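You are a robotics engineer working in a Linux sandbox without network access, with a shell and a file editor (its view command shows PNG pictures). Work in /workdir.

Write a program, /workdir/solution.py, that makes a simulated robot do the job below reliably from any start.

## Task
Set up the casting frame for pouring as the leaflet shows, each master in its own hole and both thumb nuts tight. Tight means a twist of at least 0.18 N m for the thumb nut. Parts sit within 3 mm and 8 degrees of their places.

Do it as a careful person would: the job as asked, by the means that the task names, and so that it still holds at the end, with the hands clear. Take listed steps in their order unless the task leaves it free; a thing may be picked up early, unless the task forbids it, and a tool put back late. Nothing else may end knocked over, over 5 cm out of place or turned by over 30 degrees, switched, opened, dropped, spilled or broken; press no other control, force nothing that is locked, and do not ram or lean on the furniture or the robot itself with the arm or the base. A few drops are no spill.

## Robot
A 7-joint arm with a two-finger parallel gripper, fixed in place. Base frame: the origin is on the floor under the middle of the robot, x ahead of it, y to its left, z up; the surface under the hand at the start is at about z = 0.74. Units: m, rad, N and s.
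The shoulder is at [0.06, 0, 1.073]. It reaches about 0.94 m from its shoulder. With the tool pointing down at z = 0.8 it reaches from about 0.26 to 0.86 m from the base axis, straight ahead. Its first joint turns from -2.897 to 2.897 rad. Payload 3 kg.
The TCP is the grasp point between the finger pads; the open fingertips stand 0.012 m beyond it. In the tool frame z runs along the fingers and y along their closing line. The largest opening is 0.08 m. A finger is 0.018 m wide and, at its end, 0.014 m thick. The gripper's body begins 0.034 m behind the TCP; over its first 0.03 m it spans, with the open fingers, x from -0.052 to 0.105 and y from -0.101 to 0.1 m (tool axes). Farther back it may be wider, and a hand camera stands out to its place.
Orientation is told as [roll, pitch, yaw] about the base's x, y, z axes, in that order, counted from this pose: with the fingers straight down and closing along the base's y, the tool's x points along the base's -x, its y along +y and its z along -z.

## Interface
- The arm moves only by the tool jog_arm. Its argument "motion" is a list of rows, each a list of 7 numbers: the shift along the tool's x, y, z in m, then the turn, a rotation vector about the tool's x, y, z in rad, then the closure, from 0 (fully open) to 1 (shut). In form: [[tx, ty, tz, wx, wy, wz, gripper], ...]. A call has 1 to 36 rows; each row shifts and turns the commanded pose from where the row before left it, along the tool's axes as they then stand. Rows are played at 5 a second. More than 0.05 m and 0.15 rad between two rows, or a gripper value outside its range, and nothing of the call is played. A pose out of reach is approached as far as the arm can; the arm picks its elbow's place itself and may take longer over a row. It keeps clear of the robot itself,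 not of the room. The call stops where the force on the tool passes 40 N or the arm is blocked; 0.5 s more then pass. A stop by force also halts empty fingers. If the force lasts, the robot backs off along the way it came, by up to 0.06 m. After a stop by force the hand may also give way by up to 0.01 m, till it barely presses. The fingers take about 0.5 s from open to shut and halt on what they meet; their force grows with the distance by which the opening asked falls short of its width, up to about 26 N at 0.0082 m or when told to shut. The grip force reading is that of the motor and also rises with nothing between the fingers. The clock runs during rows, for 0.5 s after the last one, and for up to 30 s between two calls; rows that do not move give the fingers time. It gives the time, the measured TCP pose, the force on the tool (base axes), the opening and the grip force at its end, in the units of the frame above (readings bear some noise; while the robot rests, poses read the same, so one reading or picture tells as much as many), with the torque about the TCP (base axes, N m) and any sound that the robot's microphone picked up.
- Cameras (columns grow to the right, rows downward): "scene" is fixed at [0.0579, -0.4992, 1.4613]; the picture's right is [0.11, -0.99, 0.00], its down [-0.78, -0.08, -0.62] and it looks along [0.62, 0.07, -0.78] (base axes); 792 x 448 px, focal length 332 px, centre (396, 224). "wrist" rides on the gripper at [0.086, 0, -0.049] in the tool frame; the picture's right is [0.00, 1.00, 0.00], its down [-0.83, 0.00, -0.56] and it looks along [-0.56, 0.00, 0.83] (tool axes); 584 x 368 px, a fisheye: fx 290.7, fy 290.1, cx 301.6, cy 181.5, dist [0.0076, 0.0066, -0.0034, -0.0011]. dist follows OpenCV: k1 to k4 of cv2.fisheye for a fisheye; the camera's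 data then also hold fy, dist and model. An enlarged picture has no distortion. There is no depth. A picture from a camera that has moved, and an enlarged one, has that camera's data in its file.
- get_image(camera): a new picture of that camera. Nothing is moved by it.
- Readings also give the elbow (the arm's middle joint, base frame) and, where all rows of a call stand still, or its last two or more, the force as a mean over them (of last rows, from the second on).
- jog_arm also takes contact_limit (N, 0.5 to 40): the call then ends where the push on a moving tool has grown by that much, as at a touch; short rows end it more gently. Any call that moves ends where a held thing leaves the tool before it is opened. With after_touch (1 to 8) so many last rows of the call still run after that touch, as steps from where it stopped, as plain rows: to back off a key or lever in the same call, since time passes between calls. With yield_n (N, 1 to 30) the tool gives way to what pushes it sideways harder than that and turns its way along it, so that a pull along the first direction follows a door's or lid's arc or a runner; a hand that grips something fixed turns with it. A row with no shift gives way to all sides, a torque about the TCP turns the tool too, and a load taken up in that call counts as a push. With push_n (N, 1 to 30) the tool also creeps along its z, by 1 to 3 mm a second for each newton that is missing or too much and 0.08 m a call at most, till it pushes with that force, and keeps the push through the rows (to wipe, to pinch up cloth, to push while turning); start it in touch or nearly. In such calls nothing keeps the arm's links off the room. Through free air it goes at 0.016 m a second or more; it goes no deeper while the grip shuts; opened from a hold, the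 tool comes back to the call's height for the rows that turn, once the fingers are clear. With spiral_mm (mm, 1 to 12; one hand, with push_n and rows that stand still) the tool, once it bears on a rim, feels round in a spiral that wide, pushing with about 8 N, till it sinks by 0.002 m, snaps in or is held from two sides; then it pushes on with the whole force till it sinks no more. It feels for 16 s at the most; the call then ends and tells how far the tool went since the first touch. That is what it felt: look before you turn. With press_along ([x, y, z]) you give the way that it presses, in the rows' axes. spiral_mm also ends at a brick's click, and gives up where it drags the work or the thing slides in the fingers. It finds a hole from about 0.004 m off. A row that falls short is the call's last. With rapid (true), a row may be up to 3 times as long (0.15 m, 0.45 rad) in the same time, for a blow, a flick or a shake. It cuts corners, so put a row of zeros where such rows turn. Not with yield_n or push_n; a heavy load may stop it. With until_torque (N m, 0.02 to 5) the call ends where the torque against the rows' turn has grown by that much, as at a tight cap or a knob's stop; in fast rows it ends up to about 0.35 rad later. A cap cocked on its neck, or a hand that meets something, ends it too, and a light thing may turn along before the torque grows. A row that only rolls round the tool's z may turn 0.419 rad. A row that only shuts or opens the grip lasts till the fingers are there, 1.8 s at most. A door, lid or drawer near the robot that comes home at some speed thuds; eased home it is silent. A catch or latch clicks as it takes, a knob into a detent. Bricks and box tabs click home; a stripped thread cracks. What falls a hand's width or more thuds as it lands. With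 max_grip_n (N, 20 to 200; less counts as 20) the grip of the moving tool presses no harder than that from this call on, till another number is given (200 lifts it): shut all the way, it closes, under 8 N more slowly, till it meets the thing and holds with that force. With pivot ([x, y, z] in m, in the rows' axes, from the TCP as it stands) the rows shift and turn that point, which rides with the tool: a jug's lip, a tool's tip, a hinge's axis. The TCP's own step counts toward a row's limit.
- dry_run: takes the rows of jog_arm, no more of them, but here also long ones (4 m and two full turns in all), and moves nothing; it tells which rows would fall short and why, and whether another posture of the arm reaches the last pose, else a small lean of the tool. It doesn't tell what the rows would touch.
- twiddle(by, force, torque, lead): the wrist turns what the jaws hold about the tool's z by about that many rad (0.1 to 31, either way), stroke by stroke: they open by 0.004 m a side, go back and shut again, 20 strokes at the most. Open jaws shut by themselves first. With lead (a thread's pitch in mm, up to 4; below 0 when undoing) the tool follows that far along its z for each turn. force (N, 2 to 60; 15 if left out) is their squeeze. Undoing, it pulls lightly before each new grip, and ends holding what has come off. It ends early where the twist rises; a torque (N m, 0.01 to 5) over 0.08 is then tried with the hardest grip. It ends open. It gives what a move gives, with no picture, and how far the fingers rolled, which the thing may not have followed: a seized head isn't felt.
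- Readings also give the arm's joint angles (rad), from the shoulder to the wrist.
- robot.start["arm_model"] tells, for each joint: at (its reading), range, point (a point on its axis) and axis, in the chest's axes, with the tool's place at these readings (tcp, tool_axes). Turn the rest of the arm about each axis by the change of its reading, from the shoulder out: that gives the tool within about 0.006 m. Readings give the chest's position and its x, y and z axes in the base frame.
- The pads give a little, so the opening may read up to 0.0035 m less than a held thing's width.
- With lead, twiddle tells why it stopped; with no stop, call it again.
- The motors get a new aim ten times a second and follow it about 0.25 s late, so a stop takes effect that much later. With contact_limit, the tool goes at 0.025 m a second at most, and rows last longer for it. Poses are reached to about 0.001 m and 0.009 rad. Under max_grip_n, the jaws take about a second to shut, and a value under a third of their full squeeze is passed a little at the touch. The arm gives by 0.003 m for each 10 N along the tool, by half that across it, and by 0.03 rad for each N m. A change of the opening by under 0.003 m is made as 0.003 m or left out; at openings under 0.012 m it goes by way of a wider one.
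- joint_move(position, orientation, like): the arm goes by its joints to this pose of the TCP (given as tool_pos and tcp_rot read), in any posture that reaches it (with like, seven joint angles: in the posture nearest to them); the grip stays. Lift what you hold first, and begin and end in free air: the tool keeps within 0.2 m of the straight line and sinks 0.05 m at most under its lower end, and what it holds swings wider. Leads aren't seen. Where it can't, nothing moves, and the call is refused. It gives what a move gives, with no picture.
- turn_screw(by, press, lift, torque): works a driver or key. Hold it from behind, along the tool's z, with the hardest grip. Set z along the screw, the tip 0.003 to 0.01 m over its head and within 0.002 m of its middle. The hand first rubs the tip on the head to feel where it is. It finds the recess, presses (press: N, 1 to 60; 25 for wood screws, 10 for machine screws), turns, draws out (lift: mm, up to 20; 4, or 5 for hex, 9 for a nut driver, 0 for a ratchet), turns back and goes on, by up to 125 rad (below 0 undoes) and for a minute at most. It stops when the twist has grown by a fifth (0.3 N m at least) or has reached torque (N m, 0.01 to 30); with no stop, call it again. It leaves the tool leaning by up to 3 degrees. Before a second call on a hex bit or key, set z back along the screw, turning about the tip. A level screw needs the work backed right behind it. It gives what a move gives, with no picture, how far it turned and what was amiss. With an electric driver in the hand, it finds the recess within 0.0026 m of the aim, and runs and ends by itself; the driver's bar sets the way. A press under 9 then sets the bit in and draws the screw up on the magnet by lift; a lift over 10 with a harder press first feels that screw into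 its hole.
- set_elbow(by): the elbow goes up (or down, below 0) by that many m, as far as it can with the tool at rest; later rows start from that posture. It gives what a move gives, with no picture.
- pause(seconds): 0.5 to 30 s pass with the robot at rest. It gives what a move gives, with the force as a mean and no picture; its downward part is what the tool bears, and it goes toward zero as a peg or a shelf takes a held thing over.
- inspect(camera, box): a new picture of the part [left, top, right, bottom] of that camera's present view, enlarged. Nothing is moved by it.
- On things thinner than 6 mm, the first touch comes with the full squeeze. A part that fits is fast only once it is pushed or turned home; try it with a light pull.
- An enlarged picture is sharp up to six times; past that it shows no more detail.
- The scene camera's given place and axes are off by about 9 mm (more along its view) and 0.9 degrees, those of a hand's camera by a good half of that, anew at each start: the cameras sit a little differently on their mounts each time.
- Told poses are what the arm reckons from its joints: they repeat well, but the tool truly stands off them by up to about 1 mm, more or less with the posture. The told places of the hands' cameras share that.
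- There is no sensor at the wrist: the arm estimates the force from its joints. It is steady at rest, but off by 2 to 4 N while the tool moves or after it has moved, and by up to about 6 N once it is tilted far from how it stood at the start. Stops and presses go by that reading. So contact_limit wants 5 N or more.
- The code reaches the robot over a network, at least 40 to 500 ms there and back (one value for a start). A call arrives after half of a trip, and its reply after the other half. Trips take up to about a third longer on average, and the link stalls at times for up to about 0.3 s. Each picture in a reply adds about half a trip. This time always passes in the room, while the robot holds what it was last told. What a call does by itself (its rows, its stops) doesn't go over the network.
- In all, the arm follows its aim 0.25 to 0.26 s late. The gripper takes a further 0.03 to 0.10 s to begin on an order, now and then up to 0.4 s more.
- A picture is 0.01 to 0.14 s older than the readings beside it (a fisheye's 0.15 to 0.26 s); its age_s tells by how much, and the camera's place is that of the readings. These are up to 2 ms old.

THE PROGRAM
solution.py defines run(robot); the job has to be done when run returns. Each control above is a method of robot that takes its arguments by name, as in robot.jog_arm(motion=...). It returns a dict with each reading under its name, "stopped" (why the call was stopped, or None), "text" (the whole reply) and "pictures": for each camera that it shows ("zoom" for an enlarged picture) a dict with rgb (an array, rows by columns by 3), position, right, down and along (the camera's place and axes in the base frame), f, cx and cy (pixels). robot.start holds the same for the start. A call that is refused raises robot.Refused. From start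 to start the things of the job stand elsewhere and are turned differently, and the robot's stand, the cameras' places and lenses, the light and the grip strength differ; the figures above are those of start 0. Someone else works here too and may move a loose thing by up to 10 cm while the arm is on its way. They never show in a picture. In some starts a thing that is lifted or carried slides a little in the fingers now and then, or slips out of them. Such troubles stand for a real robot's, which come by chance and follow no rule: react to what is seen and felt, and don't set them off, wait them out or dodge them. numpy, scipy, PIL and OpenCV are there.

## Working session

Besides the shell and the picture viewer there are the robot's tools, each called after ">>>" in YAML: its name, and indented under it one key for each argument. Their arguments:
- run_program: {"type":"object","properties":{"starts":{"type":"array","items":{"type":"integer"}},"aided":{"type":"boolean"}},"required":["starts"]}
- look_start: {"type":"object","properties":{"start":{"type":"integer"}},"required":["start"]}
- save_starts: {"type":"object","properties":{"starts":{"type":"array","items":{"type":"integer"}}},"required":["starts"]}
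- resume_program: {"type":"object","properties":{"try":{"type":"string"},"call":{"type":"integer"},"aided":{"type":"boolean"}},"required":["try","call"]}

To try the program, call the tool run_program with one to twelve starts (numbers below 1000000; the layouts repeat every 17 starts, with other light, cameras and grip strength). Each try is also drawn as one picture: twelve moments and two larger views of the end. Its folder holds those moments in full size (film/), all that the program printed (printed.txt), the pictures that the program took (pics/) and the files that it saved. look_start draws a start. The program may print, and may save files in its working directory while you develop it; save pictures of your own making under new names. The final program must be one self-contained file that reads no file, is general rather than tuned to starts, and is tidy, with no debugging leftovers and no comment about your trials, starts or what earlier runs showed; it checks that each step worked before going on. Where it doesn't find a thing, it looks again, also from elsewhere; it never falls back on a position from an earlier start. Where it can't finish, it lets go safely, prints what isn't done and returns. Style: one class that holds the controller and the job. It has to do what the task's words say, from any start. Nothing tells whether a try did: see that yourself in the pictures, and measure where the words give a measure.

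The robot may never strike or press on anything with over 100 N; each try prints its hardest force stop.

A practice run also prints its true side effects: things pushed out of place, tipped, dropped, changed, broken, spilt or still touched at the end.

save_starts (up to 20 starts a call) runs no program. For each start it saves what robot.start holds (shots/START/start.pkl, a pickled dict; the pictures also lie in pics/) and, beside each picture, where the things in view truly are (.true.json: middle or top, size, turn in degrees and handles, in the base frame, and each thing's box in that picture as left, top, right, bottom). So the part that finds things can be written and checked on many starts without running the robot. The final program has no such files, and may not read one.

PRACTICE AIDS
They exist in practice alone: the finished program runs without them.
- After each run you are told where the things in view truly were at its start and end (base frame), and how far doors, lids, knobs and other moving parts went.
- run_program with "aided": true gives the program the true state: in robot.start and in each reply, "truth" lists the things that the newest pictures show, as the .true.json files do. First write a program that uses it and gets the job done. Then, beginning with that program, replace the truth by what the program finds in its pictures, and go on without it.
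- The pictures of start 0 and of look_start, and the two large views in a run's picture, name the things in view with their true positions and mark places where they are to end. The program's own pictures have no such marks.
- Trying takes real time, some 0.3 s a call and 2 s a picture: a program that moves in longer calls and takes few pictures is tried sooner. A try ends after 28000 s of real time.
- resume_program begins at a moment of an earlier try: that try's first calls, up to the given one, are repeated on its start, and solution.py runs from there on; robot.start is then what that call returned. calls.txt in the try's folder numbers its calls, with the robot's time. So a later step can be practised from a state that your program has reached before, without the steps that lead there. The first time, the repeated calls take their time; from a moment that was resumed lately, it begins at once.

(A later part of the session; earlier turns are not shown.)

```bash
cd /workdir && cat src/e_survey.py src/f_plan.py
```

```text
    # ---- Finding things

    def votes(self, views, height, names):
        """For each colour, the share of the pictures that show it over each cell of the map, at this height."""
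        points = GRID + (self.table + height) * UP
        hits = {name: np.zeros(GRID.shape[:2], np.float32) for name in {*names, "wood", "grey"}}
        for view in views:
            near = norm(points - self.camera(view)[:3, 3]) < 0.6
            pixels = self.project(view, points[near])
            for name in hits:
                hits[name][near] += self.look_up(self.colour(view, name) > self.hand_cover(view), pixels, 0)
        plain = hits["wood"] + hits["grey"] + 0.6
        return {name: hits[name] / (plain + hits[name] * (name not in ("wood", "grey", "white"))) for name in hits}

    @staticmethod
    def spots(template, yaws, count, apart=0.016):
        """The best places for a template, which is a list of maps, each with a weight and a rectangle in mm."""
        size = int(max(np.hypot(max(-x0, x1), max(-y0, y1)) for _, _, x0, x1, y0, y1 in template) * MM / CELL) + 1
        offsets = np.stack(np.meshgrid(*[np.arange(-size, size + 1) * CELL / MM] * 2, [0]), -1)[:, :, 0]
        best, best_yaw = np.full(GRID.shape[:2], -np.inf), np.zeros(GRID.shape[:2])
        for yaw in np.radians(yaws):
            x, y, _ = np.moveaxis(carry(upright((0, 0, 0), -yaw), offsets), -1, 0)
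            score = 0
            for votes, weight, x0, x1, y0, y1 in template:
                kernel = np.clip(np.minimum.reduce([x - x0, x1 - x, y - y0, y1 - y]) * MM / CELL + 0.5, 0, 1)
                score = score + cv2.filter2D(votes, -1, weight * kernel / kernel.sum(), borderType=cv2.BORDER_CONSTANT)
            best_yaw[score > best], best = yaw, np.maximum(score, best)
        found = []
        for _ in range(count):
            cell = np.unravel_index(best.argmax(), best.shape)
            found.append((best[cell], upright(GRID[cell], best_yaw[cell])))
            local = carry(inverse(found[-1][1]), GRID)
            best[(np.abs(local[..., 0]) < max(apart, template[0][3] * MM)) & (np.abs(local[..., 1]) < apart)] = -np.inf
        return found

    def showing(self, views, point, count=4):
        """The nearest of these pictures in which the hand leaves the point free."""
        views = [view for view in views if not self.look_up(self.hand_cover(view), self.project(view, point), 1)]
        return sorted(views, key=lambda view: norm(self.camera(view)[:3, 3] - point))[:count]

    def spot_plate(self, views):
        """Takes the plate to be the grey rectangle with the red label. Tells whether there is one."""
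        votes = self.votes(views, PLATE_TOP, ["label"])
        template = [(votes["grey"], 1, -122, 122, -70, 70), (votes["wood"], -1, -122, 122, -70, 70),
                    (votes["label"], 1, -24, 24, -66, -54), (votes["wood"], 0.5, -145, 145, -95, 95)]
        for score, spot in self.spots(template, range(0, 360, 4), 3, 0.05):
            spot = shifted(spot, self.table * UP)
            for view in self.showing(views, spot[:3, 3], 2) if score > 0.5 else []:
                plate, agreement, _ = self.fit_plate([view], spot, (9, 9, 9, 1.5, 1.5, 5))
                if agreement > 0.5 and self.filling(LABEL, [view], [self.hand_cover(view)], plate) > 0.4:
                    self.plate = upright((*plate[:2, 3], self.table), yaw_of(plate))
                    return True
        return False

    def spot_leaflet(self, views, wood, grey):
        wood = np.where((np.abs(carry(inverse(self.plate), GRID)[..., :2]) < [0.125, 0.075]).all(-1), 0.8, wood).astype(np.float32)
        template = [(wood, -1, -205, 205, 4, 60), (wood, 1, -210, 210, -24, -4), (grey, 0.5, -205, 205, 4, 30),
                    (wood, 0.5, 220, 250, -10, 40), (wood, 0.5, -250, -220, -10, 40)]
        bearing = np.degrees(polar(self.plate[:3, 3])[0])
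        (score, spot), = self.spots(template, bearing - 90 + np.arange(-70, 70, 2), 1)
        if score > 0.8:
            spot = shifted(spot, self.table * UP)
            views = self.showing(views, spot[:3, 3])
            self.leaflet = self.fit(LEAFLET, views, [self.hand_cover(view) for view in views], spot, (9, 9, 0.1, 0.1, 0.1, 3))[0]

    def candidates(self, shape, votes, count):
        """Poses, and for small parts mere places, at which the maps suggest a part of this sort."""
        maps = {height: layer[shape.colour] for height, layer in votes.items()}
        if shape.family == "wall":
            half = shape.radius / MM
            filled = (maps[22] + maps[34] + 2 * maps[72]) / 4
            spots = self.spots([(filled, 1, -half, half, -3, 3), (filled, -0.5, -half - 30, half + 30, -16, 16)], range(0, 180, 3), count)
            return [shifted(spot, (self.table + 6 * MM) * UP) for score, spot in spots if score > 0.2]
        if shape.family == "bar":
            spots = self.spots([(maps[10], 1, -119, 119, -9, 9), (maps[10], -1, -150, 150, -30, 30)], range(0, 180, 3), count)
            return [shifted(spot, self.table * UP) for score, spot in spots if score > 0.2]
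        filled = np.maximum.reduce([maps[10], maps[22], maps[34]])
        spots = self.spots([(filled, 1, -6, 6, -6, 6), (filled, -1, -34, 34, -34, 34)], [0], count)
        return [shifted(spot, self.table * UP + shape.middle) for score, spot in spots if score > 0.2]

    def is_vacant(self, point):
        """Whether a part that is still to be found could have its middle here."""
        if self.leaflet is not None:
            x, y, _ = carry(inverse(self.leaflet), point)
            if abs(x) < 0.21 and y > 0:
                return False
        return polar(point)[1] < 0.97 and all(
            norm(carry(part.pose, part.kind.middle) - point) > 13 * MM for part in self.parts if part.pose is not None)

    def spot_parts(self, views):
        """Maps the table and gives each part that is neither in place nor in the hand the pose that suits the pictures."""
        names = {part.kind.colour for part in self.parts}
        votes = {height: self.votes(views, height * MM, names) for height in (0, 10, 16, 22, 34, 72)}
        self.bare, self.raised = votes[0]["wood"] > 0.6, votes[16]["grey"] > 0.55
        self.spot_leaflet(views, votes[0]["wood"], votes[0]["grey"])
        loose = [part for part in self.parts if not part.done and part is not self.held]
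        for part in loose:
            part.pose = None
        for name in sorted({part.name for part in loose}, key=lambda name: (-KINDS[name].radius, name)):
            shape, wanted = KINDS[name], [part for part in loose if part.name == name]
            fits = []
            for spot in self.candidates(shape, votes, 7):
                point = spot[:3, 3] if shape.family in ("master", "nut") else carry(spot, shape.middle)
                shown = self.showing(views, point)
                if len(shown) > 1 and self.is_vacant(point) and sum(score > 0.7 for _, score in fits) < len(wanted):
                    fits.append(self.fit_anew(shape, shown, point, None, None if shape.family in ("master", "nut") else spot))
            for placed, score in sorted(fits, key=lambda fit: -fit[1]):
                if wanted and score > 0.4 and self.is_vacant(carry(placed, shape.middle)):
                    wanted.pop(0).pose = placed

    def find_plate(self):
        """Sweeps the table till the plate shows, then measures it and the camera's mount from several sides."""
        for bearing in 0, 0.6, -0.6, 0.3, -0.3, 1.1, -1.1, 1.6, -1.6:
            views = []
            for distance, lean in SURVEY_RINGS[:2 if abs(bearing) < 1 else 1]:
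                self.travel(from_course([bearing, distance, self.table + 0.24, 0, lean, 0]))
                views.append(self.snap())
            self.balance(views)
            if self.spot_plate(views):
                middle = carry(self.plate, PLATE_TOP * UP)
                views = []
                for side, lean in (-1.5, 0.15), (-0.7, 0.5), (0, -0.15), (0.7, 0.3), (1.6, 0.1), (2.6, 0.45):
                    views += self.look_from([self.viewpoint(middle, 0.27, side * share, lean) for share in (1, 0.7, 0.4)], middle, 0.14)
                if self.calibrate(views):
                    return
                self.mount, self.plate = np.eye(4), None
        raise Unfinished("the plate was not found")

    def survey(self, needed):
        """Looks the table over, from other places each time, till these parts are found."""
        views = []
        for shift, wide in (0, 1), (0.17, 1.1), (-0.17, 1.25):
            centre = polar(self.plate[:3, 3])[0] + shift
            for way, (distance, lean) in zip((0.36, -0.3), SURVEY_RINGS):
                for bearing in centre + wide * way * np.arange(-2, 3):
                    self.travel(from_course([bearing, distance + 0.2 * shift, self.table + 0.23, 0, lean, 2 * shift]))
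                    views.append(self.snap())
            self.balance(views)
            if not self.track_plate(self.showing(views, self.plate[:3, 3], 3)):
                before = self.plate
                if self.spot_plate(views):
                    self.move_plate(before, self.plate)
            self.spot_parts(views)
            if all(part.pose is not None for part in needed):
                return

    def move_plate(self, before, after):
        self.plate = after
        for part in self.parts:
            if part.done:
                part.pose = after @ inverse(before) @ part.pose

    def track_plate(self, views):
        """Follows the plate's small moves, with what stands on it. Tells whether it was seen."""
        plate, agreement, _ = self.fit_plate(views, self.plate) if views else (None, 0, None)
        if agreement > 0.3:
            self.move_plate(self.plate, upright((*plate[:2, 3], self.table), yaw_of(plate)))
        return agreement > 0.3

    @staticmethod
    def viewpoint(point, distance, side, lean):
        """The tool pose from which the camera looks at a point."""
        tool = upright((0, 0, 0), polar(point)[0] + side) @ pose(turn=(0, lean, 0)) @ FINGERS_DOWN
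        camera = tool @ CAMERA
        return shifted(tool, point - distance * camera[:3, 2] - camera[:3, 3])

    def look_from(self, tools, point, radius, subject=None):
        """A list with one enlarged picture, from the first of these poses that is free and has a clear view."""
        tools = np.array(tools)
        relief = self.relief(point, subject)
        costs = self.hindrance(shifted(tools, -20 * MM * UP), np.full(len(tools), 0.08), relief)
        costs[~self.postures(tools)[1] | (tools[:, 2, 3] < self.table + 0.135)] = np.inf
        if subject is not None:
            sight = point + np.linspace(0.06, 0.7, 60)[:, None] * ((tools @ CAMERA)[:, None, :3, 3] - point)
            costs += 3 * (self.clearance(sight, relief)[0] < 0)
        if not np.isfinite(costs).any():
            return []
        self.travel(tools[np.argmin(costs + 0.01 * np.arange(len(tools)))])
        return [self.snap(point, radius)]

    def close_ups(self, point, radius, subject):
        """Enlarged pictures of a point from the left, the front and the right."""
        views = []
        oblique = (1.0, 0.1), (1.4, 0.3), (0.8, -0.1), (1.0, 0.45), (0.6, -0.3), (0.4, -0.5)
        choices = [oblique, [(0, lean) for lean in (-0.25, 0, 0.3, -0.45, -0.6)], [(-side, lean) for side, lean in oblique]]
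        for choice in choices[::1 if to_course(self.tool())[5] > 0 else -1]:
            tools = [self.viewpoint(point, distance, *way) for way in choice for distance in (0.24, 0.3)]
            views += self.look_from(tools, point, radius, subject)
        return views

    def locate(self, part):
        """Measures a part from close by."""
        shape = part.kind
        point = carry(part.pose, shape.middle)
        views = self.close_ups(point, shape.radius + 25 * MM, part)
        if len(views) < 2:
            raise Setback(f"the {part.name} can't be seen from two sides")
        placed, score = self.fit_anew(shape, views, point, part, part.pose)
        if score < 0.5:
            raise Setback(f"the {part.name} is not where it was")
        part.pose = placed

    # ---- Planning grasps

    def relief(self, centre, without=None):
        """Height maps in mm cells of all that stands around a point, widened by a tight and by a roomy margin."""
        origin = np.r_[centre[:2] - 0.25, 0]
        heights = np.full((500, 500), self.table, np.float32)
        if self.raised is not None:
            cells = (origin[:2] + np.stack(np.meshgrid(np.arange(500), np.arange(500)), -1) * MM - GRID[0, 0, :2]) / CELL
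            heights += PLATE_TOP * self.look_up(self.raised, cells, 0)
        things = [(part.pose, part.kind.skin) for part in self.parts if part is not without and part is not self.held]
        for placed, points in [*things, (self.plate, PLATE_SKIN), (self.leaflet, LEAFLET.skin)]:
            if placed is not None:
                points = carry(placed, points)
                cells = np.round((points - origin)[:, :2] / MM).astype(int)
                inside = ((cells >= 0) & (cells < 500)).all(1)
                np.maximum.at(heights, (cells[inside, 1], cells[inside, 0]), points[inside, 2].astype(np.float32))
        return origin, [cv2.dilate(heights, cv2.getStructuringElement(cv2.MORPH_ELLIPSE, (size, size))) for size in (5, 13)]

    def clearance(self, points, relief):
        """How high the lowest of each row of points is over the tight and over the roomy map."""
        origin, maps = relief
        columns, rows = np.moveaxis(np.clip(np.round((points - origin)[..., :2] / MM), 0, 499).astype(int), -1, 0)
        return [(points[..., 2] - heights[rows, columns]).min(-1) for heights in maps]

    def hindrance(self, tools, openings, relief):
        """For hands that come straight down to these poses: 0 with room to spare, more if tight, infinite if they hit."""
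        costs = np.zeros(len(tools))
        for first in range(0, len(tools), 200):
            some = slice(first, first + 200)
            points = (HAND + openings[some, None, None] * HAND_TRAVEL) @ tools[some, :3, :3].transpose(0, 2, 1) + tools[some, None, :3, 3]
            tight, roomy = self.clearance(points, relief)
            body = self.clearance(points[:, -len(BODY):], relief)[1]
            costs[some] = np.where((tight > 1.2 * MM) & (body > 2 * MM), 1.0 * (roomy < 1.2 * MM) + 0.5 * (body < 6 * MM), np.inf)
        return costs

    def effort(self, tools, openings, relief):
        """The hindrance of these tool poses, with a cost for lean and for postures near the arm's limits."""
        costs = self.hindrance(tools, openings, relief)
        free = np.flatnonzero(np.isfinite(costs) & (tools[:, 2, 2] < -0.4))
        costs[np.setdiff1d(np.arange(len(tools)), free)] = np.inf
        if len(free):
            angles, reached = self.postures(tools[free])
            strain = 0.25 * np.abs(angles[:, 6] + 0.3) + 2 * np.maximum(0, 1.0 - angles[:, 3]) + np.arccos(-tools[free, 2, 2].clip(-1, 1))
            costs[free] += np.where(reached, strain, np.inf)
        return costs

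    @staticmethod
    def grasp(contact, yaw, pitch, depth, width, cost, lean=0.0):
        """A grasp in a part's frame that meets the contact point this far beyond the TCP."""
        tool = upright(contact, yaw) @ pose(turn=(0, pitch, 0)) @ pose(turn=(lean, 0, 0)) @ FINGERS_DOWN @ pose((0, 0, -depth))
        return SimpleNamespace(tool=tool, width=width, cost=cost + abs(pitch) + 8 * abs(lean))

    def figure_grasps(self, shape):
        """Grasps whose pads meet a master or a nut at two opposite bulges."""
        grasps = []
        for yaw in np.radians(np.arange(0, 360, 15)):
            points = carry(upright((0, 0, 0), -yaw), shape.skin)
            contacts = []
            for level in np.arange(8, 50, 3) * MM:
                upper = points[points[:, 2] > level]
                if len(upper) < 30:
                    break
                left, right = (upper[side * upper[:, 1] > (side * upper[:, 1]).max() - 0.3 * MM].mean(0) for side in (1, -1))
                contact, width, skew = (left + right) / 2, left[1] - right[1], norm((left - right)[[0, 2]])
                if width > 10 * MM and skew < 0.25 * width and all(abs(contact[2] - other[0][2]) > 3 * MM for other in contacts):
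                    contacts.append((contact, width, skew))
            for (contact, width, skew), pitch, depth in product(contacts, np.radians(PITCHES), (2 * MM, 5 * MM, 7.5 * MM)):
                grasp = self.grasp(carry(upright((0, 0, 0), yaw), contact), yaw, pitch, depth, width,
                                   6 * skew / width + 8 * MM / width + 60 * abs(depth - 3 * MM))
                x, y, z = carry(inverse(grasp.tool), shape.skin).T
                if z.min() > -31 * MM and np.abs(y[(np.abs(x) < 10 * MM) & (z < 12.5 * MM)]).max() < width / 2 + 0.6 * MM:
                    grasps.append(grasp)
        return grasps

    def grasps(self, part):
        if part.name not in self.known_grasps:
            shape = part.kind
            top, half = 2 * shape.middle[2], shape.radius
            if shape.family == "wall":
                self.known_grasps[part.name] = [
                    self.grasp((x, 0, top - 4 * MM), yaw, pitch, depth, 6 * MM, 25 * abs(x) + 100 * depth + 3 * abs(pitch))
                    for x, yaw, pitch, depth in product(np.arange(-54, 55, 9) * MM, (0, np.pi), np.radians([0, -12, 12, -25, 25]), (0, 4 * MM))]
            elif shape.family == "bar":
                self.known_grasps[part.name] = [
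                    self.grasp((x, 0, top / 2), yaw, pitch, depth, 20 * MM, 40 * abs(x) + 100 * depth, lean)
                    for x, yaw, pitch, lean, depth in product(np.linspace(12 * MM - half, half - 12 * MM, 15), (0, np.pi),
                                                              np.radians(PITCHES[:9]), np.radians([0, -6, 6, -12, 12]), (7.5 * MM, 10 * MM))]
            else:
                self.known_grasps[part.name] = self.figure_grasps(shape)
        return self.known_grasps[part.name]

    def parking_spots(self, part):
        """Bare places on the table, within easy reach, the roomiest and nearest first."""
        bare = cv2.morphologyEx(self.bare.astype(np.uint8), cv2.MORPH_CLOSE, np.ones((3, 3)))
        for other in self.parts:
            if other.pose is not None and other is not self.held:
                columns, rows = np.round((carry(other.pose, other.kind.skin) - GRID[0, 0])[:, :2].T / CELL).astype(int)
                bare[rows.clip(0, len(bare) - 1), columns.clip(0, bare.shape[1] - 1)] = 0
        room = cv2.distanceTransform(bare, cv2.DIST_L2, 5) * CELL
        distance = norm(GRID - SHOULDER)
        merit = np.minimum(room, 0.13) - 0.06 * norm((GRID - part.pose[:3, 3])[..., :2]) - 0.5 * np.maximum(np.abs(distance - 0.58) - 0.1, 0)
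        merit[(room < 35 * MM) | (distance < 0.36) | (distance > 0.76)] = -np.inf
        spots = []
        while len(spots) < 4 and np.isfinite(merit).any():
            spots.append(GRID[np.unravel_index(merit.argmax(), merit.shape)])
            merit[norm(GRID - spots[-1]) < 0.08] = -np.inf
        return spots

    def parking_poses(self, part, attitude):
        """For each parking spot, the poses in which a part would rest there in this attitude, turned all ways."""
        shape = part.kind
        attitude = pose(turn=turn_of(attitude)) @ pose(-shape.middle)
        lift = self.table - carry(attitude, shape.corners)[:, 2].min()
        for spot in self.parking_spots(part):
            poses = np.array([upright(spot + lift * UP, yaw) @ attitude for yaw in np.arange(24) * np.pi / 12])
            relief = self.relief(spot, part)
            free = self.clearance(np.array([carry(placed, shape.skin[::7]) for placed in poses]), relief)[1] > -MM
            if free.any():
                yield poses[free], relief

    def best_pairing(self, grasps, costs, goals, relief):
        """The cheapest grasp and goal with which the hand has room at the goal, or None."""
        order = np.argsort(costs)[:np.isfinite(costs).sum()]
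        batch = max(1, 500 // len(goals))
        for first in range(0, len(order), batch):
            some = order[first:first + batch]
            tools = np.array([goal @ grasps[index].tool for index in some for goal in goals])
            openings = np.repeat([grasps[index].width + RELEASE for index in some], len(goals))
            totals = self.effort(tools, openings, relief).reshape(len(some), -1) + costs[some, None]
            if np.isfinite(totals).any():
                row, column = np.unravel_index(totals.argmin(), totals.shape)
                return grasps[some[row]], goals[column]
        return None

    def plan(self, part):
        """A grasp and where to take the part with it: to its place if that can be done, else to a spot for a new grasp."""
        shape, grasps = part.kind, self.grasps(part)
        tools, widths = np.array([part.pose @ grasp.tool for grasp in grasps]), np.array([grasp.width for grasp in grasps])
        costs = self.effort(tools, widths + RELEASE + MM, self.relief(part.pose[:3, 3])) + [grasp.cost for grasp in grasps]
        place = self.plate @ part.place
        twins = np.array([place @ upright((0, 0, 0), spin) for spin in np.linspace(0, 2 * np.pi, shape.turns or 24, endpoint=False)])
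        fit_for_place = np.array([self.suits_place(shape, grasp) for grasp in grasps])
        pairing = self.best_pairing(grasps, np.where(fit_for_place, costs, np.inf), twins, self.relief(place[:3, 3], part))
        if pairing:
            return *pairing, True
        for attitude in (np.eye(4), part.pose) if shape.family != "wall" else ():
            for poses, relief in self.parking_poses(part, attitude):
                if tilt_of(poses[0]) > 0.5:
                    poses = poses[poses[:, :2, 2] @ heading(polar(poses[0, :3, 3])[0])[:2] < 0]
                pairing = self.best_pairing(grasps, costs, poses, relief) if len(poses) else None
                if pairing:
                    return *pairing, False
        raise Setback(f"there is no way to grasp the {part.name}")

    @staticmethod
    def suits_place(shape, grasp):
        if shape.family == "bar":
            return abs(grasp.tool[0, 3]) < 50 * MM and abs(grasp.tool[2, 1]) < 0.01
        return grasp.tool[2, 2] < (-0.99 if shape.family == "nut" else -0.8)
```

```bash
cd /workdir && cat src/g_job.py; cat dev/harness.py dev/off.py dev/sh.py dev/refit.py dev/t15.py; ls dev runs
```

```text
    # ---- Handling

    def move(self, path, **options):
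        """A jog that must not be stopped."""
        stopped = self.jog(path, **options)
        self.check_hold()
        if stopped:
            raise Setback(f"the arm was stopped: {stopped}")

    def check_hold(self):
        if self.held is not None:
            part, part.pose = self.held, self.tool() @ self.in_hand
            if self.reading["width"] < 2.5 * MM:
                self.held = None
                raise Setback(f"the {part.name} slipped out of the fingers")

    def cruising_height(self):
        """The TCP's height at which the hand and its load pass over the studs."""
        hanging = 30 * MM if self.held is None else norm(carry(self.in_hand, self.held.kind.corners)[:, 2:]).max()
        return self.table + STUD_TOP + 25 * MM + max(hanging, 30 * MM)

    def travel(self, goal):
        """Goes up, round the base and down to a pose in free air."""
        start, end = to_course(self.tool()), to_course(goal)
        courses = [start, start.copy(), end.copy(), end]
        for course in courses[1:3]:
            course[2] = max(course[2], self.cruising_height())
        if abs(end[0] - start[0]) > 0.12 or abs(end[5] - start[5]) > 0.3:
            courses[2:2] = [np.minimum(course, [9, 0.72, 9, 9, 9, 9]) for course in courses[1:3]]
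        path = []
        for a, b in zip(courses, courses[1:]):
            length = abs(b[0] - a[0]) * max(a[1], b[1]) + norm((b - a)[1:3])
            count = int(np.ceil(max(length, (abs(b[5] - a[5] + b[0] - a[0]) + norm((b - a)[3:5])) / 3.2) / 0.04))
            path += [from_course(a + (b - a) * (index + 1) / count) for index in range(count)]
        self.move(path, rest=2)
        for remedy in "jog", "joints", "jog":
            miss = inverse(goal) @ self.tool()
            if norm(miss[:3, 3]) < 4 * MM and norm(turn_of(miss)) < 0.03:
                break
            if remedy == "jog":
                self.move([goal], step=0.02, rest=2)
            else:
                self.change_posture(goal)

    def change_posture(self, goal):
        """Reaches a pose by the joints, high over the table, in the usual posture."""
        high = shifted(goal, max(0, self.cruising_height() + 0.05 - goal[2, 3]) * UP)
        self.jog([shifted(self.tool(), max(0, high[2, 3] - self.tool()[2, 3]) * UP)])
        try:
            self.reading = self.robot.joint_move(
                position=high[:3, 3].tolist(), like=self.postures([high])[0][0].tolist(),
                orientation=Rotation.from_matrix((high @ FINGERS_DOWN)[:3, :3]).as_euler("xyz").tolist())
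        except self.robot.Refused:
            raise Setback("a pose is out of the arm's reach") from None

    def lower(self, goal, limit=8):
        """Comes straight down to a pose, mending its line on the way. Tells whether it touched something."""
        for height, step in (25 * MM, 10 * MM), (7 * MM, 4 * MM), (2 * MM, 2 * MM), (0, 2 * MM):
            above = self.tool()[2, 3] - goal[2, 3]
            if above > height + MM or height == 0:
                path = [shifted(goal, max(height, above - 3 * MM) * UP), shifted(goal, height * UP)]
                stopped = self.jog(path, step=step, contact_limit=limit)
                self.check_hold()
                if stopped:
                    return True
        return False

    def rise(self, by):
        self.move([shifted(self.tool(), by * UP)], step=0.012)

    def pick(self, part, grasp):
        """Checks from just above that the part is still there, grips it and lifts it."""
        shape, tool = part.kind, part.pose @ grasp.tool
        relief = self.relief(tool[:3, 3])
        openings = grasp.width + np.array([22, 16, 12, 8]) * MM
        costs = self.hindrance(np.array([tool] * len(openings)), openings, relief)
        self.set_opening(openings[costs.argmin() if np.isfinite(costs).any() else -1])
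        top = carry(part.pose, shape.corners)[:, 2].max()
        self.travel(shifted(tool, (top + 45 * MM - tool[2, 3]) * UP))
        point = carry(part.pose, shape.middle)
        view = self.snap(point, shape.radius + 15 * MM)
        placed, score = self.fit(shape, [view], [self.cover(view, point, part)], part.pose, (0.7, 0.7, 0.1, 0.1, 0.1, 0.5), coarse=(3,))
        if score < 0.3:
            raise Setback(f"the {part.name} has been moved")
        if self.lower(placed @ grasp.tool):
            raise Setback(f"the hand met something on its way to the {part.name}")
        self.set_opening(0, max_grip_n=GRIP)
        self.jog([], rest=2)
        if abs(self.reading["width"] + MM - grasp.width) > 4 * MM:
            self.set_opening(max(self.reading["width"], grasp.width) + RELEASE)
            raise Setback(f"the fingers missed the {part.name}")
        self.held, self.in_hand = part, self.settled(shape, inverse(self.tool()) @ placed, grasp)
        self.move([shifted(self.tool(), 16 * MM * UP)], step=4 * MM, contact_limit=25)

    @staticmethod
    def settled(shape, in_hand, grasp):
        """A part's pose in the hand once the pads have centred it and squared its flat faces."""
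        if shape.family in ("wall", "bar"):
            across = in_hand[:3, 1] * np.sign(in_hand[1, 1])
            in_hand = pose(turn=np.cross(across, [0, 1, 0])) @ in_hand
            return shifted(in_hand, [0, -in_hand[1, 3], 0])
        return shifted(in_hand, [0, -carry(in_hand, grasp.tool[:3, 3])[1], 0])

    def measure_held(self):
        """Measures how the part sits in the fingers. Returns the picture."""
        shape = self.held.kind
        small = shape.family in ("master", "nut")
        view = self.snap(carry(self.tool() @ self.in_hand, shape.middle), shape.radius + 12 * MM) if small else self.snap()
        cover, believed = [self.hand_cover(view)], view.tool @ self.in_hand
        firm, loose = ((1, 0.5, 0.25, 2, 3, 3), (6, 1, 9, 4, 15, 8)) if small else ((0.3, 0.1, 0.2, 0.1, 0.5, 0.15), (6, 0.1, 6, 0.1, 6, 0.15))
        placed, score = self.fit(shape, [view], cover, believed, firm, view.tool, coarse=(2.5,))
        for drop in (0, 6 * MM) if score < 0.9 else ():
            slid, better = self.fit(shape, [view], cover, shifted(believed, -drop * UP), loose, view.tool)
            if better > score + 0.08:
                placed, score = slid, better - 0.06
        if small and score < 0.35:
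            raise Setback(f"the {self.held.name} does not sit in the fingers as it should")
        self.in_hand, self.held.pose = inverse(view.tool) @ placed, placed
        return view

    def release(self):
        self.held.pose, self.held = self.tool() @ self.in_hand, None
        self.set_opening(self.reading["width"] + RELEASE + MM)
        self.jog([], rest=1)
        self.rise(self.cruising_height() - self.tool()[2, 3])

    def holding_pose(self, goal):
        """The tool's pose for the held part at a goal."""
        shape = self.held.kind
        return (goal if shape.turns else self.nearest_twin(shape, goal, self.tool() @ self.in_hand)) @ inverse(self.in_hand)

    def set_down(self, goal):
        """Puts the held part on the table."""
        self.travel(shifted(goal @ inverse(self.in_hand), 30 * MM * UP))
        self.measure_held()
        tool = goal @ inverse(self.in_hand)
        if not self.lower(shifted(tool, 2 * MM * UP)):
            self.jog([shifted(tool, -4 * MM * UP)], step=0.7 * MM, contact_limit=5)
        self.release()

    def insert(self, goal):
        """Lines the held part up with the plate by sight and lowers it home, trying a little aside where it is stopped."""
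        part, place = self.held, inverse(self.plate) @ goal
        entry, slack, push = INSERTIONS.get(part.name, INSERTIONS["master"])
        self.travel(shifted(goal @ inverse(self.in_hand), (max(entry, 40 * MM) + 25 * MM) * UP))
        self.measure_held()
        if not self.track_plate([self.snap(self.plate[:3, 3], 0.2)]):
            raise Setback("the plate is not where it was")
        if not np.isfinite(self.effort(self.holding_pose(self.plate @ place)[None], np.array([self.reading["width"] + 4 * MM]),
                                       self.relief(goal[:3, 3]))[0]):
            raise Setback(f"the hand has no room with the {part.name} as it is held")
        for aside in ASIDE:
            if self.lower(shifted(self.holding_pose(self.plate @ place), (entry + 5 * MM) * UP)):
                self.rise(8 * MM)
            self.measure_held()
            self.track_plate([self.snap(self.plate[:3, 3], 0.2)])
            tool = shifted(self.holding_pose(self.plate @ place), self.plate[:3, :2] @ aside)
            if not self.lower(shifted(tool, (entry + MM) * UP), push):
                self.jog([shifted(tool, -3 * MM * UP)], step=1.2 * MM, contact_limit=push)
                self.check_hold()
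            if part.pose[2, 3] - (self.plate @ place)[2, 3] < slack:
                return
            self.rise((self.plate @ place)[2, 3] + entry + 9 * MM - part.pose[2, 3])
        raise Setback(f"the {part.name} does not go home")

    def tighten(self, part):
        """Runs the held nut down its stud till it is tight."""
        self.held = None
        for _ in range(8):
            self.reading = self.robot.twiddle(by=31, force=15, torque=TIGHT, lead=1.25)
            if self.reading["stopped"]:
                break
        self.closure = 1 - 0.046 / 0.08
        part.pose = shifted(self.plate @ part.place, (self.tool() @ self.in_hand)[2, 3] * UP - (self.plate @ part.place)[2, 3] * UP)
        part.tight = "twist" in (self.reading["stopped"] or "")
        self.set_opening(0.046)
        self.rise(self.cruising_height() - self.tool()[2, 3])

    # ---- The job

    def is_home(self, part):
        place = self.nearest_twin(part.kind, self.plate @ part.place, part.pose)
        miss = inverse(place) @ part.pose
        return norm(carry(miss, part.kind.middle) - part.kind.middle) < 2.2 * MM and norm(turn_of(miss)) < np.radians(6)

    def recover(self, needed):
        """Gets the hand clear and empty, and looks the table over."""
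        self.jog([shifted(self.tool(), max(0, self.cruising_height() - self.tool()[2, 3]) * UP)], step=0.012)
        self.check_hold()
        part = self.held
        if part is not None:
            grasp = SimpleNamespace(tool=inverse(self.in_hand), width=self.reading["width"])
            for poses, relief in self.parking_poses(part, np.eye(4)):
                pairing = self.best_pairing([grasp], np.zeros(1), poses, relief)
                if pairing:
                    self.set_down(pairing[1])
                    break
        self.set_opening(0.08)
        self.survey(needed)

    def fit_part(self, part):
        """Brings one part to its place, and sees that it is there."""
        upset = False
        for _ in range(10):
            try:
                if upset or part.pose is None:
                    self.recover([part])
                    upset = False
                if part.pose is None:
                    break
                self.locate(part)
                part.done = self.is_home(part)
                if part.done:
                    return
                grasp, goal, direct = self.plan(part)
                self.pick(part, grasp)
                if not direct:
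                    self.set_down(goal)
                    continue
                self.insert(goal)
                if part.kind.family == "nut":
                    self.tighten(part)
                else:
                    self.release()
            except Setback as setback:
                print(f"Trying again: {setback}.")
                upset = True
        raise Unfinished(f"the {part.name} could not be put in its place")

    def work(self):
        try:
            self.find_plate()
            self.survey(self.parts)
            for part in self.parts:
                self.fit_part(part)
            print("The casting frame is set up.")
        except Unfinished as reason:
            print(f"Not done: {reason}.")


def run(robot):
    FrameSetter(robot).work()


import pickle, time, sys, traceback, functools
LOG = open('log.txt', 'w'); DEPTH = [0]; COUNT = [0]; T0 = time.time()
np.set_printoptions(precision=1, suppress=True, linewidth=200)
def ps(T): return 'None' if T is None else '[%.1f %.1f %.1f y%.1f t%.1f]' % (*(T[:3, 3] * 1e3), np.degrees(yaw_of(T)), np.degrees(tilt_of(T)))
def log(s, *a): print('%6.1f #%d' % (s.reading.get('time_s', 0), s.robot.n), ' ' * DEPTH[0], *a, file=LOG, flush=True)
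def state(s): return dict(mount=s.mount, gains=s.gains, table=s.table, plate=s.plate, leaflet=s.leaflet, offset=s.offset.copy(), closure=s.closure, in_hand=s.in_hand,
    held=None if s.held is None else [p is s.held for p in s.parts].index(True), parts=[{k: v for k, v in vars(p).items() if k != 'kind'} for p in s.parts], n=s.robot.n)
class Proxy:
    def __init__(self, r): self.r = r; self.n = 0; self.start = r.start; self.Refused = r.Refused; self.truth = {}
    def __getattr__(self, k):
        def f(**kw):
            self.n += 1; out = getattr(self.r, k)(**kw); self.truth = out.get('truth', self.truth)
            if out.get('stopped') or k in ('twiddle', 'set_elbow', 'joint_move') or out.get('sound') or 'sound' in out.get('text', ''):
                print('%6.1f #%d' % (out.get('time_s', 0), self.n), '      !', k, out.get('stopped'), [l for l in out['text'].split('\n') if l.split(':')[0] in ('sound', 'sounds', 'fingers rolled', 'force', 'tool_pos', 'wrist_torque', 'width') or (k in ('set_elbow', 'joint_move') and 'joint' in l)], file=LOG, flush=True)
            return out
        return f
class Dev(FrameSetter):
    def snap(self, *a):
        v = super().snap(*a); COUNT[0] += 1; f = sys._getframe(1); tag = f.f_code.co_name
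        while tag in ('look_from', 'close_ups', 'wrapped', '<listcomp>'): f = f.f_back; tag = f.f_code.co_name
        d = dict(vars(v)); d['maps'] = {}; d['rgb'] = cv2.imencode('.png', v.rgb)[1]; d['state'] = state(self); d['truth'] = self.robot.truth
        pickle.dump(d, open(f'v_{COUNT[0]:03d}_{tag.replace("_", "")}.pkl', 'wb')); v.id = COUNT[0]; return v
def wrap_method(name, show):
    base = getattr(FrameSetter, name)
    def wrapped(s, *a, **k):
        if name in ('fit_part', 'recover', 'plan'): pickle.dump({**state(s), 'bare': s.bare, 'raised': s.raised}, open(f'state_{s.robot.n:04d}_{name}.pkl', 'wb'))
        if name == 'fit_part': log(s, '=====', a[0].name, [p is a[0] for p in s.parts].index(True), 'real %.0f' % (time.time() - T0))
        try: r = base(s, *a, **k)
        except Setback as e:
            if not getattr(e, 'seen', 0): log(s, 'SETBACK in', name, e); e.seen = 1
            raise
        t = show(s, r, *a, **k)
        if t is not None: log(s, name, t)
        return r
    setattr(Dev, name, wrapped)
def rel(s, p):
    if p.pose is None: return 'None'
    return ps(inverse(s.nearest_twin(p.kind, s.plate @ p.place, p.pose)) @ p.pose)
def grasp_text(g): return 'at %s pitch %.0f w %.1f' % (g.tool[:3, 3] * 1e3, np.degrees(np.arccos(min(1, -g.tool[2, 2]))), g.width * 1e3)
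def hand_text(s): return '%s %s' % (s.in_hand[:3, 3] * 1e3, np.degrees(turn_of(FINGERS_DOWN @ s.in_hand)))
caller = lambda: sys._getframe(3).f_code.co_name
SHOW = dict(
    fit_part=lambda s, r, p: rel(s, p), recover=lambda s, r, *a: '',
    calibrate=lambda s, r, v: '%s n%d mount %s %s plate %s' % (r, len(v), s.mount[:3, 3] * 1e3, turn_of(s.mount) * 1e3, ps(s.plate)),
    spot_parts=lambda s, r, v: 'leaflet %s missing %s' % (ps(s.leaflet), [p.name for p in s.parts if p.pose is None]),
    fit_anew=lambda s, r, sh, v, *a: None if caller() == 'spot_parts' else 'v%d %s %.2f' % (v[0].id, ps(r[0]), r[1]),
    fit=lambda s, r, sh, v, c, st, *a, **k: 'v%d %.2f moved %s' % (v[0].id, r[1], ps(inverse(st) @ r[0])) if caller() in ('pick', 'measure_held') else None,
    fit_plate=lambda s, r, v, st, *a: 'v%d %.2f moved %s' % (v[0].id, r[1], ps(inverse(st) @ r[0])) if caller() == 'track_plate' else None,
    is_home=lambda s, r, p: '%s %s' % (r, rel(s, p)) if norm((s.plate @ p.place - p.pose)[:3, 3]) < .05 else None,
    plan=lambda s, r, p: '%s goal %s direct %s' % (grasp_text(r[0]), ps(r[1]), r[2]),
    pick=lambda s, r, p, g: 'width %.1f force %s %s' % (s.reading['width'] * 1e3, s.reading['force'], hand_text(s)),
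    measure_held=lambda s, r: hand_text(s),
    lower=lambda s, r, g, *a: '%s miss %s mrad %s' % (r, (s.tool() - g)[:3, 3] * 1e3, turn_of(s.tool() @ inverse(g)) * 1e3),
    insert=lambda s, r, g: rel(s, s.held), set_down=lambda s, r, g: '', tighten=lambda s, r, p: rel(s, p), change_posture=lambda s, r, g: '',
    travel=lambda s, r, g: None if norm((s.tool() - g)[:3, 3]) < .003 else 'miss %s %s' % ((s.tool() - g)[:3, 3] * 1e3, s.reading['joint angles']),
    rise=lambda s, r, b: None if s.held is None else '%.1f' % (b * 1e3))
for name, show in SHOW.items():
    if hasattr(FrameSetter, name): wrap_method(name, show)
def restore(s, d):
    for k, v in d.items():
        if k not in ('parts', 'held', 'n'): setattr(s, k, v)
    for p, q in zip(s.parts, d['parts']): vars(p).update(q)
    s.held = None if d['held'] is None else s.parts[d['held']]
def run(robot):
    pickle.dump(dict(robot.start), open('start.pkl', 'wb'))
    s = Dev(Proxy(robot))
    try: main(s)
    except Exception: traceback.print_exc(file=LOG); LOG.flush(); raise
    pickle.dump({**state(s), 'bare': s.bare, 'raised': s.raised}, open('state_end.pkl', 'wb')); log(s, 'END real %.0f' % (time.time() - T0))
def main(s): s.work()
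import os; os.environ['OPENBLAS_NUM_THREADS']='1'
import glob,pickle,time,sys
exec(compile(''.join(open(f).read() for f in sorted(glob.glob('/workdir/src/*.py'))),'core','exec'),globals())
np.set_printoptions(precision=2,suppress=True,linewidth=180)
def V(run,tag):
    out=[]
    for f in sorted(glob.glob(f'/workdir/runs/{run}/v_*_{tag}.pkl')):
        d=pickle.load(open(f,'rb')); d['rgb']=cv2.imdecode(d['rgb'],1); d['maps']={}; d['file']=f; out.append(SimpleNamespace(**d))
    return out
def S(run):
    class R: start=pickle.load(open(f'/workdir/runs/{run}/start.pkl','rb'))
    s=FrameSetter(R); s.balance(V(run,'survey')); s.truth=pickle.load(open(f'/workdir/runs/{run}/truth.pkl','rb')); return s
def tpose(t): return upright((*t['centre'][:2],t['foot_top_z'][0]),np.radians(t['yaw']))
def cal(run):
    s=S(run); s.plate=tpose([t for t in s.truth if 'plate' in t['name']][0]); s.true_plate=s.plate; s.ok=s.calibrate(V(run,'plate')); return s
def kindname(t):
    n=t['name']; return 'cone' if 'cone' in n else n.replace(' master','')
def draw(s,v,shape,T,col=(0,255,255),im=None):
    im=np.ascontiguousarray(v.rgb[...,::-1]) if im is None else im
    for q in s.outline(v,shape.pieces if hasattr(shape,'pieces') else shape,T)[2]: cv2.circle(im,tuple(map(int,np.round(q*4))),3,col,-1,shift=2)
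    return im
from mont import mont
def restore(s,d):
    for k,v in d.items():
        if k not in('parts','held','n'): setattr(s,k,v)
    for p,q in zip(s.parts,d['parts']): vars(p).update(q)
    s.held=None if d['held'] is None else s.parts[d['held']]
def L(run,n):
    """setter in the state of picture n, and that view"""
    class R: start=pickle.load(open(f'/workdir/runs/{run}/start.pkl','rb'))
    f=glob.glob(f'/workdir/runs/{run}/v_{n:03d}_*.pkl')[0]; d=pickle.load(open(f,'rb')); d['rgb']=cv2.imdecode(d['rgb'],1); d['maps']={}; d['id']=n; d['tag']=f.split('_')[-1][:-4]
    s=FrameSetter(R); restore(s,d['state']); return s,SimpleNamespace(**d)
def ST(run,name):
    class R: start=pickle.load(open(f'/workdir/runs/{run}/start.pkl','rb'))
    s=FrameSetter(R); restore(s,pickle.load(open(sorted(glob.glob(f'/workdir/runs/{run}/state_{name}*.pkl'))[0],'rb'))); return s
def ps(T): return 'None' if T is None else '[%.1f %.1f %.1f y%.1f t%.1f]' % (*(T[:3, 3] * 1e3), np.degrees(yaw_of(T)), np.degrees(tilt_of(T)))
# sh.py run cols size n... : pictures with the believed poses drawn in
from off import *
a=sys.argv[1:]; ims=[]
for n in a[3:]:
    s,v=L(a[0],int(n)); im=np.ascontiguousarray(v.rgb[...,::-1])
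    for p in s.parts:
        T=v.tool@s.in_hand if p is s.held else p.pose
        if T is not None: draw(s,v,p.kind,T,(0,255,255) if p is not s.held else (255,0,255),im)
    im=np.ascontiguousarray(im[::-1,::-1]); cv2.putText(im,f'{n} {v.tag}',(5,25),0,0.9,(255,255,255),2); ims.append(im)
mont(ims,'../m.png',int(a[1]),False,int(a[2]) or None)
# refit.py kind run... : refines the numbers of a kind's expression on close-ups
from off import *
import re
SRC=open('../src/b_shapes.py').read()
def expr(name):
    m=re.search(r'"%s": kind\("\w+", (.*?), \d, "\w+"\),\n'%name,SRC,re.S); return m.group(1)
def groups(name,runs):
    out=[]
    for run in runs:
        if run.startswith('011'):
            s=cal(run)
            for k,t in enumerate(sorted(s.truth,key=lambda t:polar(t['centre'])[0])):
                if kindname(t)==name and V(run,f'{k}[a-z]*'):
                    vs=V(run,f'{k}[a-z]*'); T,sc=s.fit_anew(KINDS[name],vs,np.array(t['centre']))
                    out.append([s,vs,[s.hand_cover(v) for v in vs],T,'table' if t['tilt']<3 else 'free'])
            continue
        lines=open(f'../runs/{run}/log.txt').read().split('\n'); cur=None; fresh=False
        for l in lines:
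            if '=====' in l: cur=' '.join(l.split('=====')[1].split()[:-3]); idx=int(l.split()[-3])
            if cur!=name: continue
            m=re.search(r'fit_anew v(\d+) .* t([\d.]+)\] ([\d.]+)',l)
            if m and float(m.group(3))>0.72 and float(m.group(2))<0.4:
                n=int(m.group(1)); s,v=L(run,n); vs=[v]+[w for w in (L(run,n+i)[1] for i in (1,2) if glob.glob(f'../runs/{run}/v_{n+i:03d}_locate.pkl'))]
                p=s.parts[idx]; pt=carry(p.pose,p.kind.middle)
                if abs(p.pose[2,3]-s.table)>0.005 and norm((p.pose-s.plate@p.place)[:3,3])<.02: continue
                T,sc=s.fit_anew(KINDS[name],vs,pt,p,p.pose)
                if tilt_of(T)<.01: out.append([s,vs,[s.cover(v,pt,p) for v in vs],T,'table'])
            if ' pick width' in l: fresh=True
            m=re.search(r' fit v(\d+) ([\d.]+)',l)
            if m and fresh:
                fresh=False; s,v=L(run,int(m.group(1)))
                if float(m.group(2))>0.7: out.append([s,[v],[s.hand_cover(v)],v.tool@s.in_hand,'hand'])
    return out
name=sys.argv[1]; E=expr(name); G=groups(name,sys.argv[2:]); print(name,[g[4][0] for g in G])
BASE=re.search(r'    return \[(drum\(0.*), \*pieces\]',SRC).group(1)
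free_base=os.environ.get('BASE'); 
if free_base and 'figure' in E: E=E.replace('figure(','list_of('+BASE+', ',1)
list_of=lambda *a:list(a)
toks=re.split(r'(-?\d+\.?\d*)',E); idx=[i for i in range(1,len(toks),2) if float(toks[i])!=0]; p0=np.array([float(toks[i]) for i in idx])
def text(p,f='%r'):
    t=list(toks)
    for i,x in zip(idx,p): t[i]=f%float(x)
    return ''.join(t)
_ball=ball
def ball(x,y,z,*r):
    count=260; h=(np.arange(count)+.5)*2/count-1; a=np.arange(count)*np.pi*(3-np.sqrt(5))
    return (np.c_[np.sqrt(1-h**2)*np.cos(a),np.sqrt(1-h**2)*np.sin(a),h]*r*(1+1.5/count)+[x,y,z])*MM
def build(p): return eval(text(p))
p=p0.copy(); SP={'table':[9,9,.15,.05,.05,20],'free':[9,9,9,9,9,20],'hand':[.4,1,.3,2,.7,3]}
vals=[np.zeros(6) for g in G]
for it in range(6):
    pieces=build(p); Vx=np.vstack(pieces); D=np.stack([(np.vstack(build(p+.01*u))-Vx)/.01 for u in np.eye(len(p))],-1); tree=cKDTree(Vx)
    K=SimpleNamespace(**{**vars(KINDS[name]),'pieces':pieces}); n=len(p); N=n+6*len(G); H=np.zeros((N,N)); b=np.zeros(N); sc=[]
    H[:n,:n]=np.eye(n)/.6**2; b[:n]=(p-p0)/.6**2
    for gi,(s,vs,cs,T0,mode) in enumerate(G):
        fr=vs[0].tool if mode=='hand' else pose(T0[:3,3]); model=lambda x:fr@pose(x[:3],x[3:])@inverse(fr)@T0
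        sp=np.r_[np.array(SP[mode][:3])*MM,np.radians(SP[mode][3:])]; T=model(vals[gi]); sl=np.r_[0:n,n+6*gi:n+6*gi+6]
        reach=(1.5 if it<2 else .7)*MM
        ms=[m for m in (s.match_rim(v,K,T,c,reach,False) for v,c in zip(vs,cs)) if m]; sc.append(s.agreement(ms,T))
        for m in ms:
            r=s.misfit([m],T); near=tree.query(m.points)[1]
            Jp=np.stack([s.misfit([m],T@pose(1e-5*u))-r for u in np.eye(3)],1)/1e-5
            J=np.c_[np.einsum('ki,kij->kj',Jp,D[near]),np.stack([s.misfit([m],model(vals[gi]+1e-5*u))-r for u in np.eye(6)],1)/1e-5]
            noise=.08*MM+.3*m.scale; w=60/max(m.tried,60)/noise**2/(1+(r/(noise+.25*reach))**2)**2
            if mode!='hand':   # each view may be shifted by the arm's own error
                A=m.normals; WA=A*w[:,None]; C=np.linalg.inv(A.T@WA+np.eye(2)/(.2*MM)**2); Wm=np.diag(w)-WA@C@WA.T
            else: Wm=np.diag(w)
            H[np.ix_(sl,sl)]+=J.T@Wm@J; b[sl]+=J.T@Wm@r
        k=slice(n+6*gi,n+6*gi+6); H[k,k]+=np.diag(sp**-2.); b[k]+=vals[gi]/sp**2
    d=-np.linalg.solve(H,b); p=p+d[:n]; vals=[v+d[n+6*i:n+6*i+6] for i,v in enumerate(vals)]
    if it in(0,5): print(' agreement',np.round(sc,2))
print(' hand shifts',[np.r_[v[:3]*1e3,np.degrees(v[3:])].round(1).tolist() for v,g in zip(vals,G) if g[4]=='hand'][:4])
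new=re.sub(r'\.0\b','',text(p,'%.1f')); print(new)
if os.environ.get('WRITE'): open('../src/b_shapes.py','w').write(open('../src/b_shapes.py').read().replace(expr(name),new))
from off import *
import json
def load(k):
    class R: start=pickle.load(open(f'../shots/{k}/start.pkl','rb'))
    s=FrameSetter(R); T={}
    for f in glob.glob(f'../shots/{k}/pics/*.true.json'):
        d=json.load(open(f)); d=d if isinstance(d,list) else d.get('things',d)
        for t in d: T[(t['name'],tuple(t['centre']))]=t
    T=list(T.values()); s.plate=tpose([t for t in T if 'plate' in t['name']][0])
    for p in s.parts:
        t=[t for t in T if kindname(t)==p.name][0]; T.remove(t); p.pose=tpose(t)
        if t['tilt']>5: p.pose=upright((*t['centre'][:2],.7525),k)@pose(turn=(1.5,0,0))@pose(-p.kind.middle)
    s.raised=np.zeros(GRID.shape[:2],bool); s.bare=(np.abs(carry(inverse(s.plate),GRID)[...,:2])>[.125,.075]).any(-1)&(np.abs(wrap(np.arctan2(GRID[...,1],GRID[...,0]-.06)-polar(s.plate[:3,3])[0]))<.8)
    return s
G={}
for k in map(int,sys.argv[1:]):
    s=load(k); s.known_grasps=G; out=[]; t0=time.time()
    for p in s.parts:
        txt=p.name[:5]
        for i in range(4):
            try: g,goal,direct=s.plan(p)
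            except Setback as e: txt+=' FAIL'; p.pose=s.plate@p.place; break
            tool=goal@g.tool; h=s.hindrance(tool[None],np.array([g.width+RELEASE]),s.relief(goal[:3,3],p))[0]
            txt+=' %s%.0f/%.0f/%.0f%s'%('' if direct else 'P',g.tool[2 if p.kind.family in('master','nut') else 0,3]*1e3,np.degrees(np.arccos(-g.tool[2,2])),g.width*1e3,'*'*int(2*h)); p.pose=goal
            if direct: break
        out.append(txt)
    print(k,'%.0fs'%(time.time()-t0),' | '.join(out))
print({k:len(v) for k,v in G.items()})
dev:
base.py
cal.py
collect.py
d007_full.npy
d007_plate.npy
exp1.py
fitm.py
fitp.py
harness.py
m1.py
m_survey.py
model_cat.json
model_cone.json
model_mushroom.json
model_owl.json
model_pawn.json
model_penguin.json
model_rabbit.json
mont.py
off.py
pk.py
pv.py
refit.py
sh.py
sil.py
t1.py
t10.py
t11.py
t12.py
t13.py
t14.py
t15.py
t2.py
t3.py
t4.py
t5.py
t6.py
t7.py
t8.py
t9.py
vis.py

runs:
002_start1
003_start0
004_start0
005_start0
006_start1
006_start13
006_start18
006_start2
006_start3
006_start4
006_start5
006_start7
006_start8
007_start0
008_start12
009_start0
010_start0
011_start24
011_start36
012_start1
012_start16
012_start2
012_start4
012_start7
012_start8
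013_start0
013_start3
```

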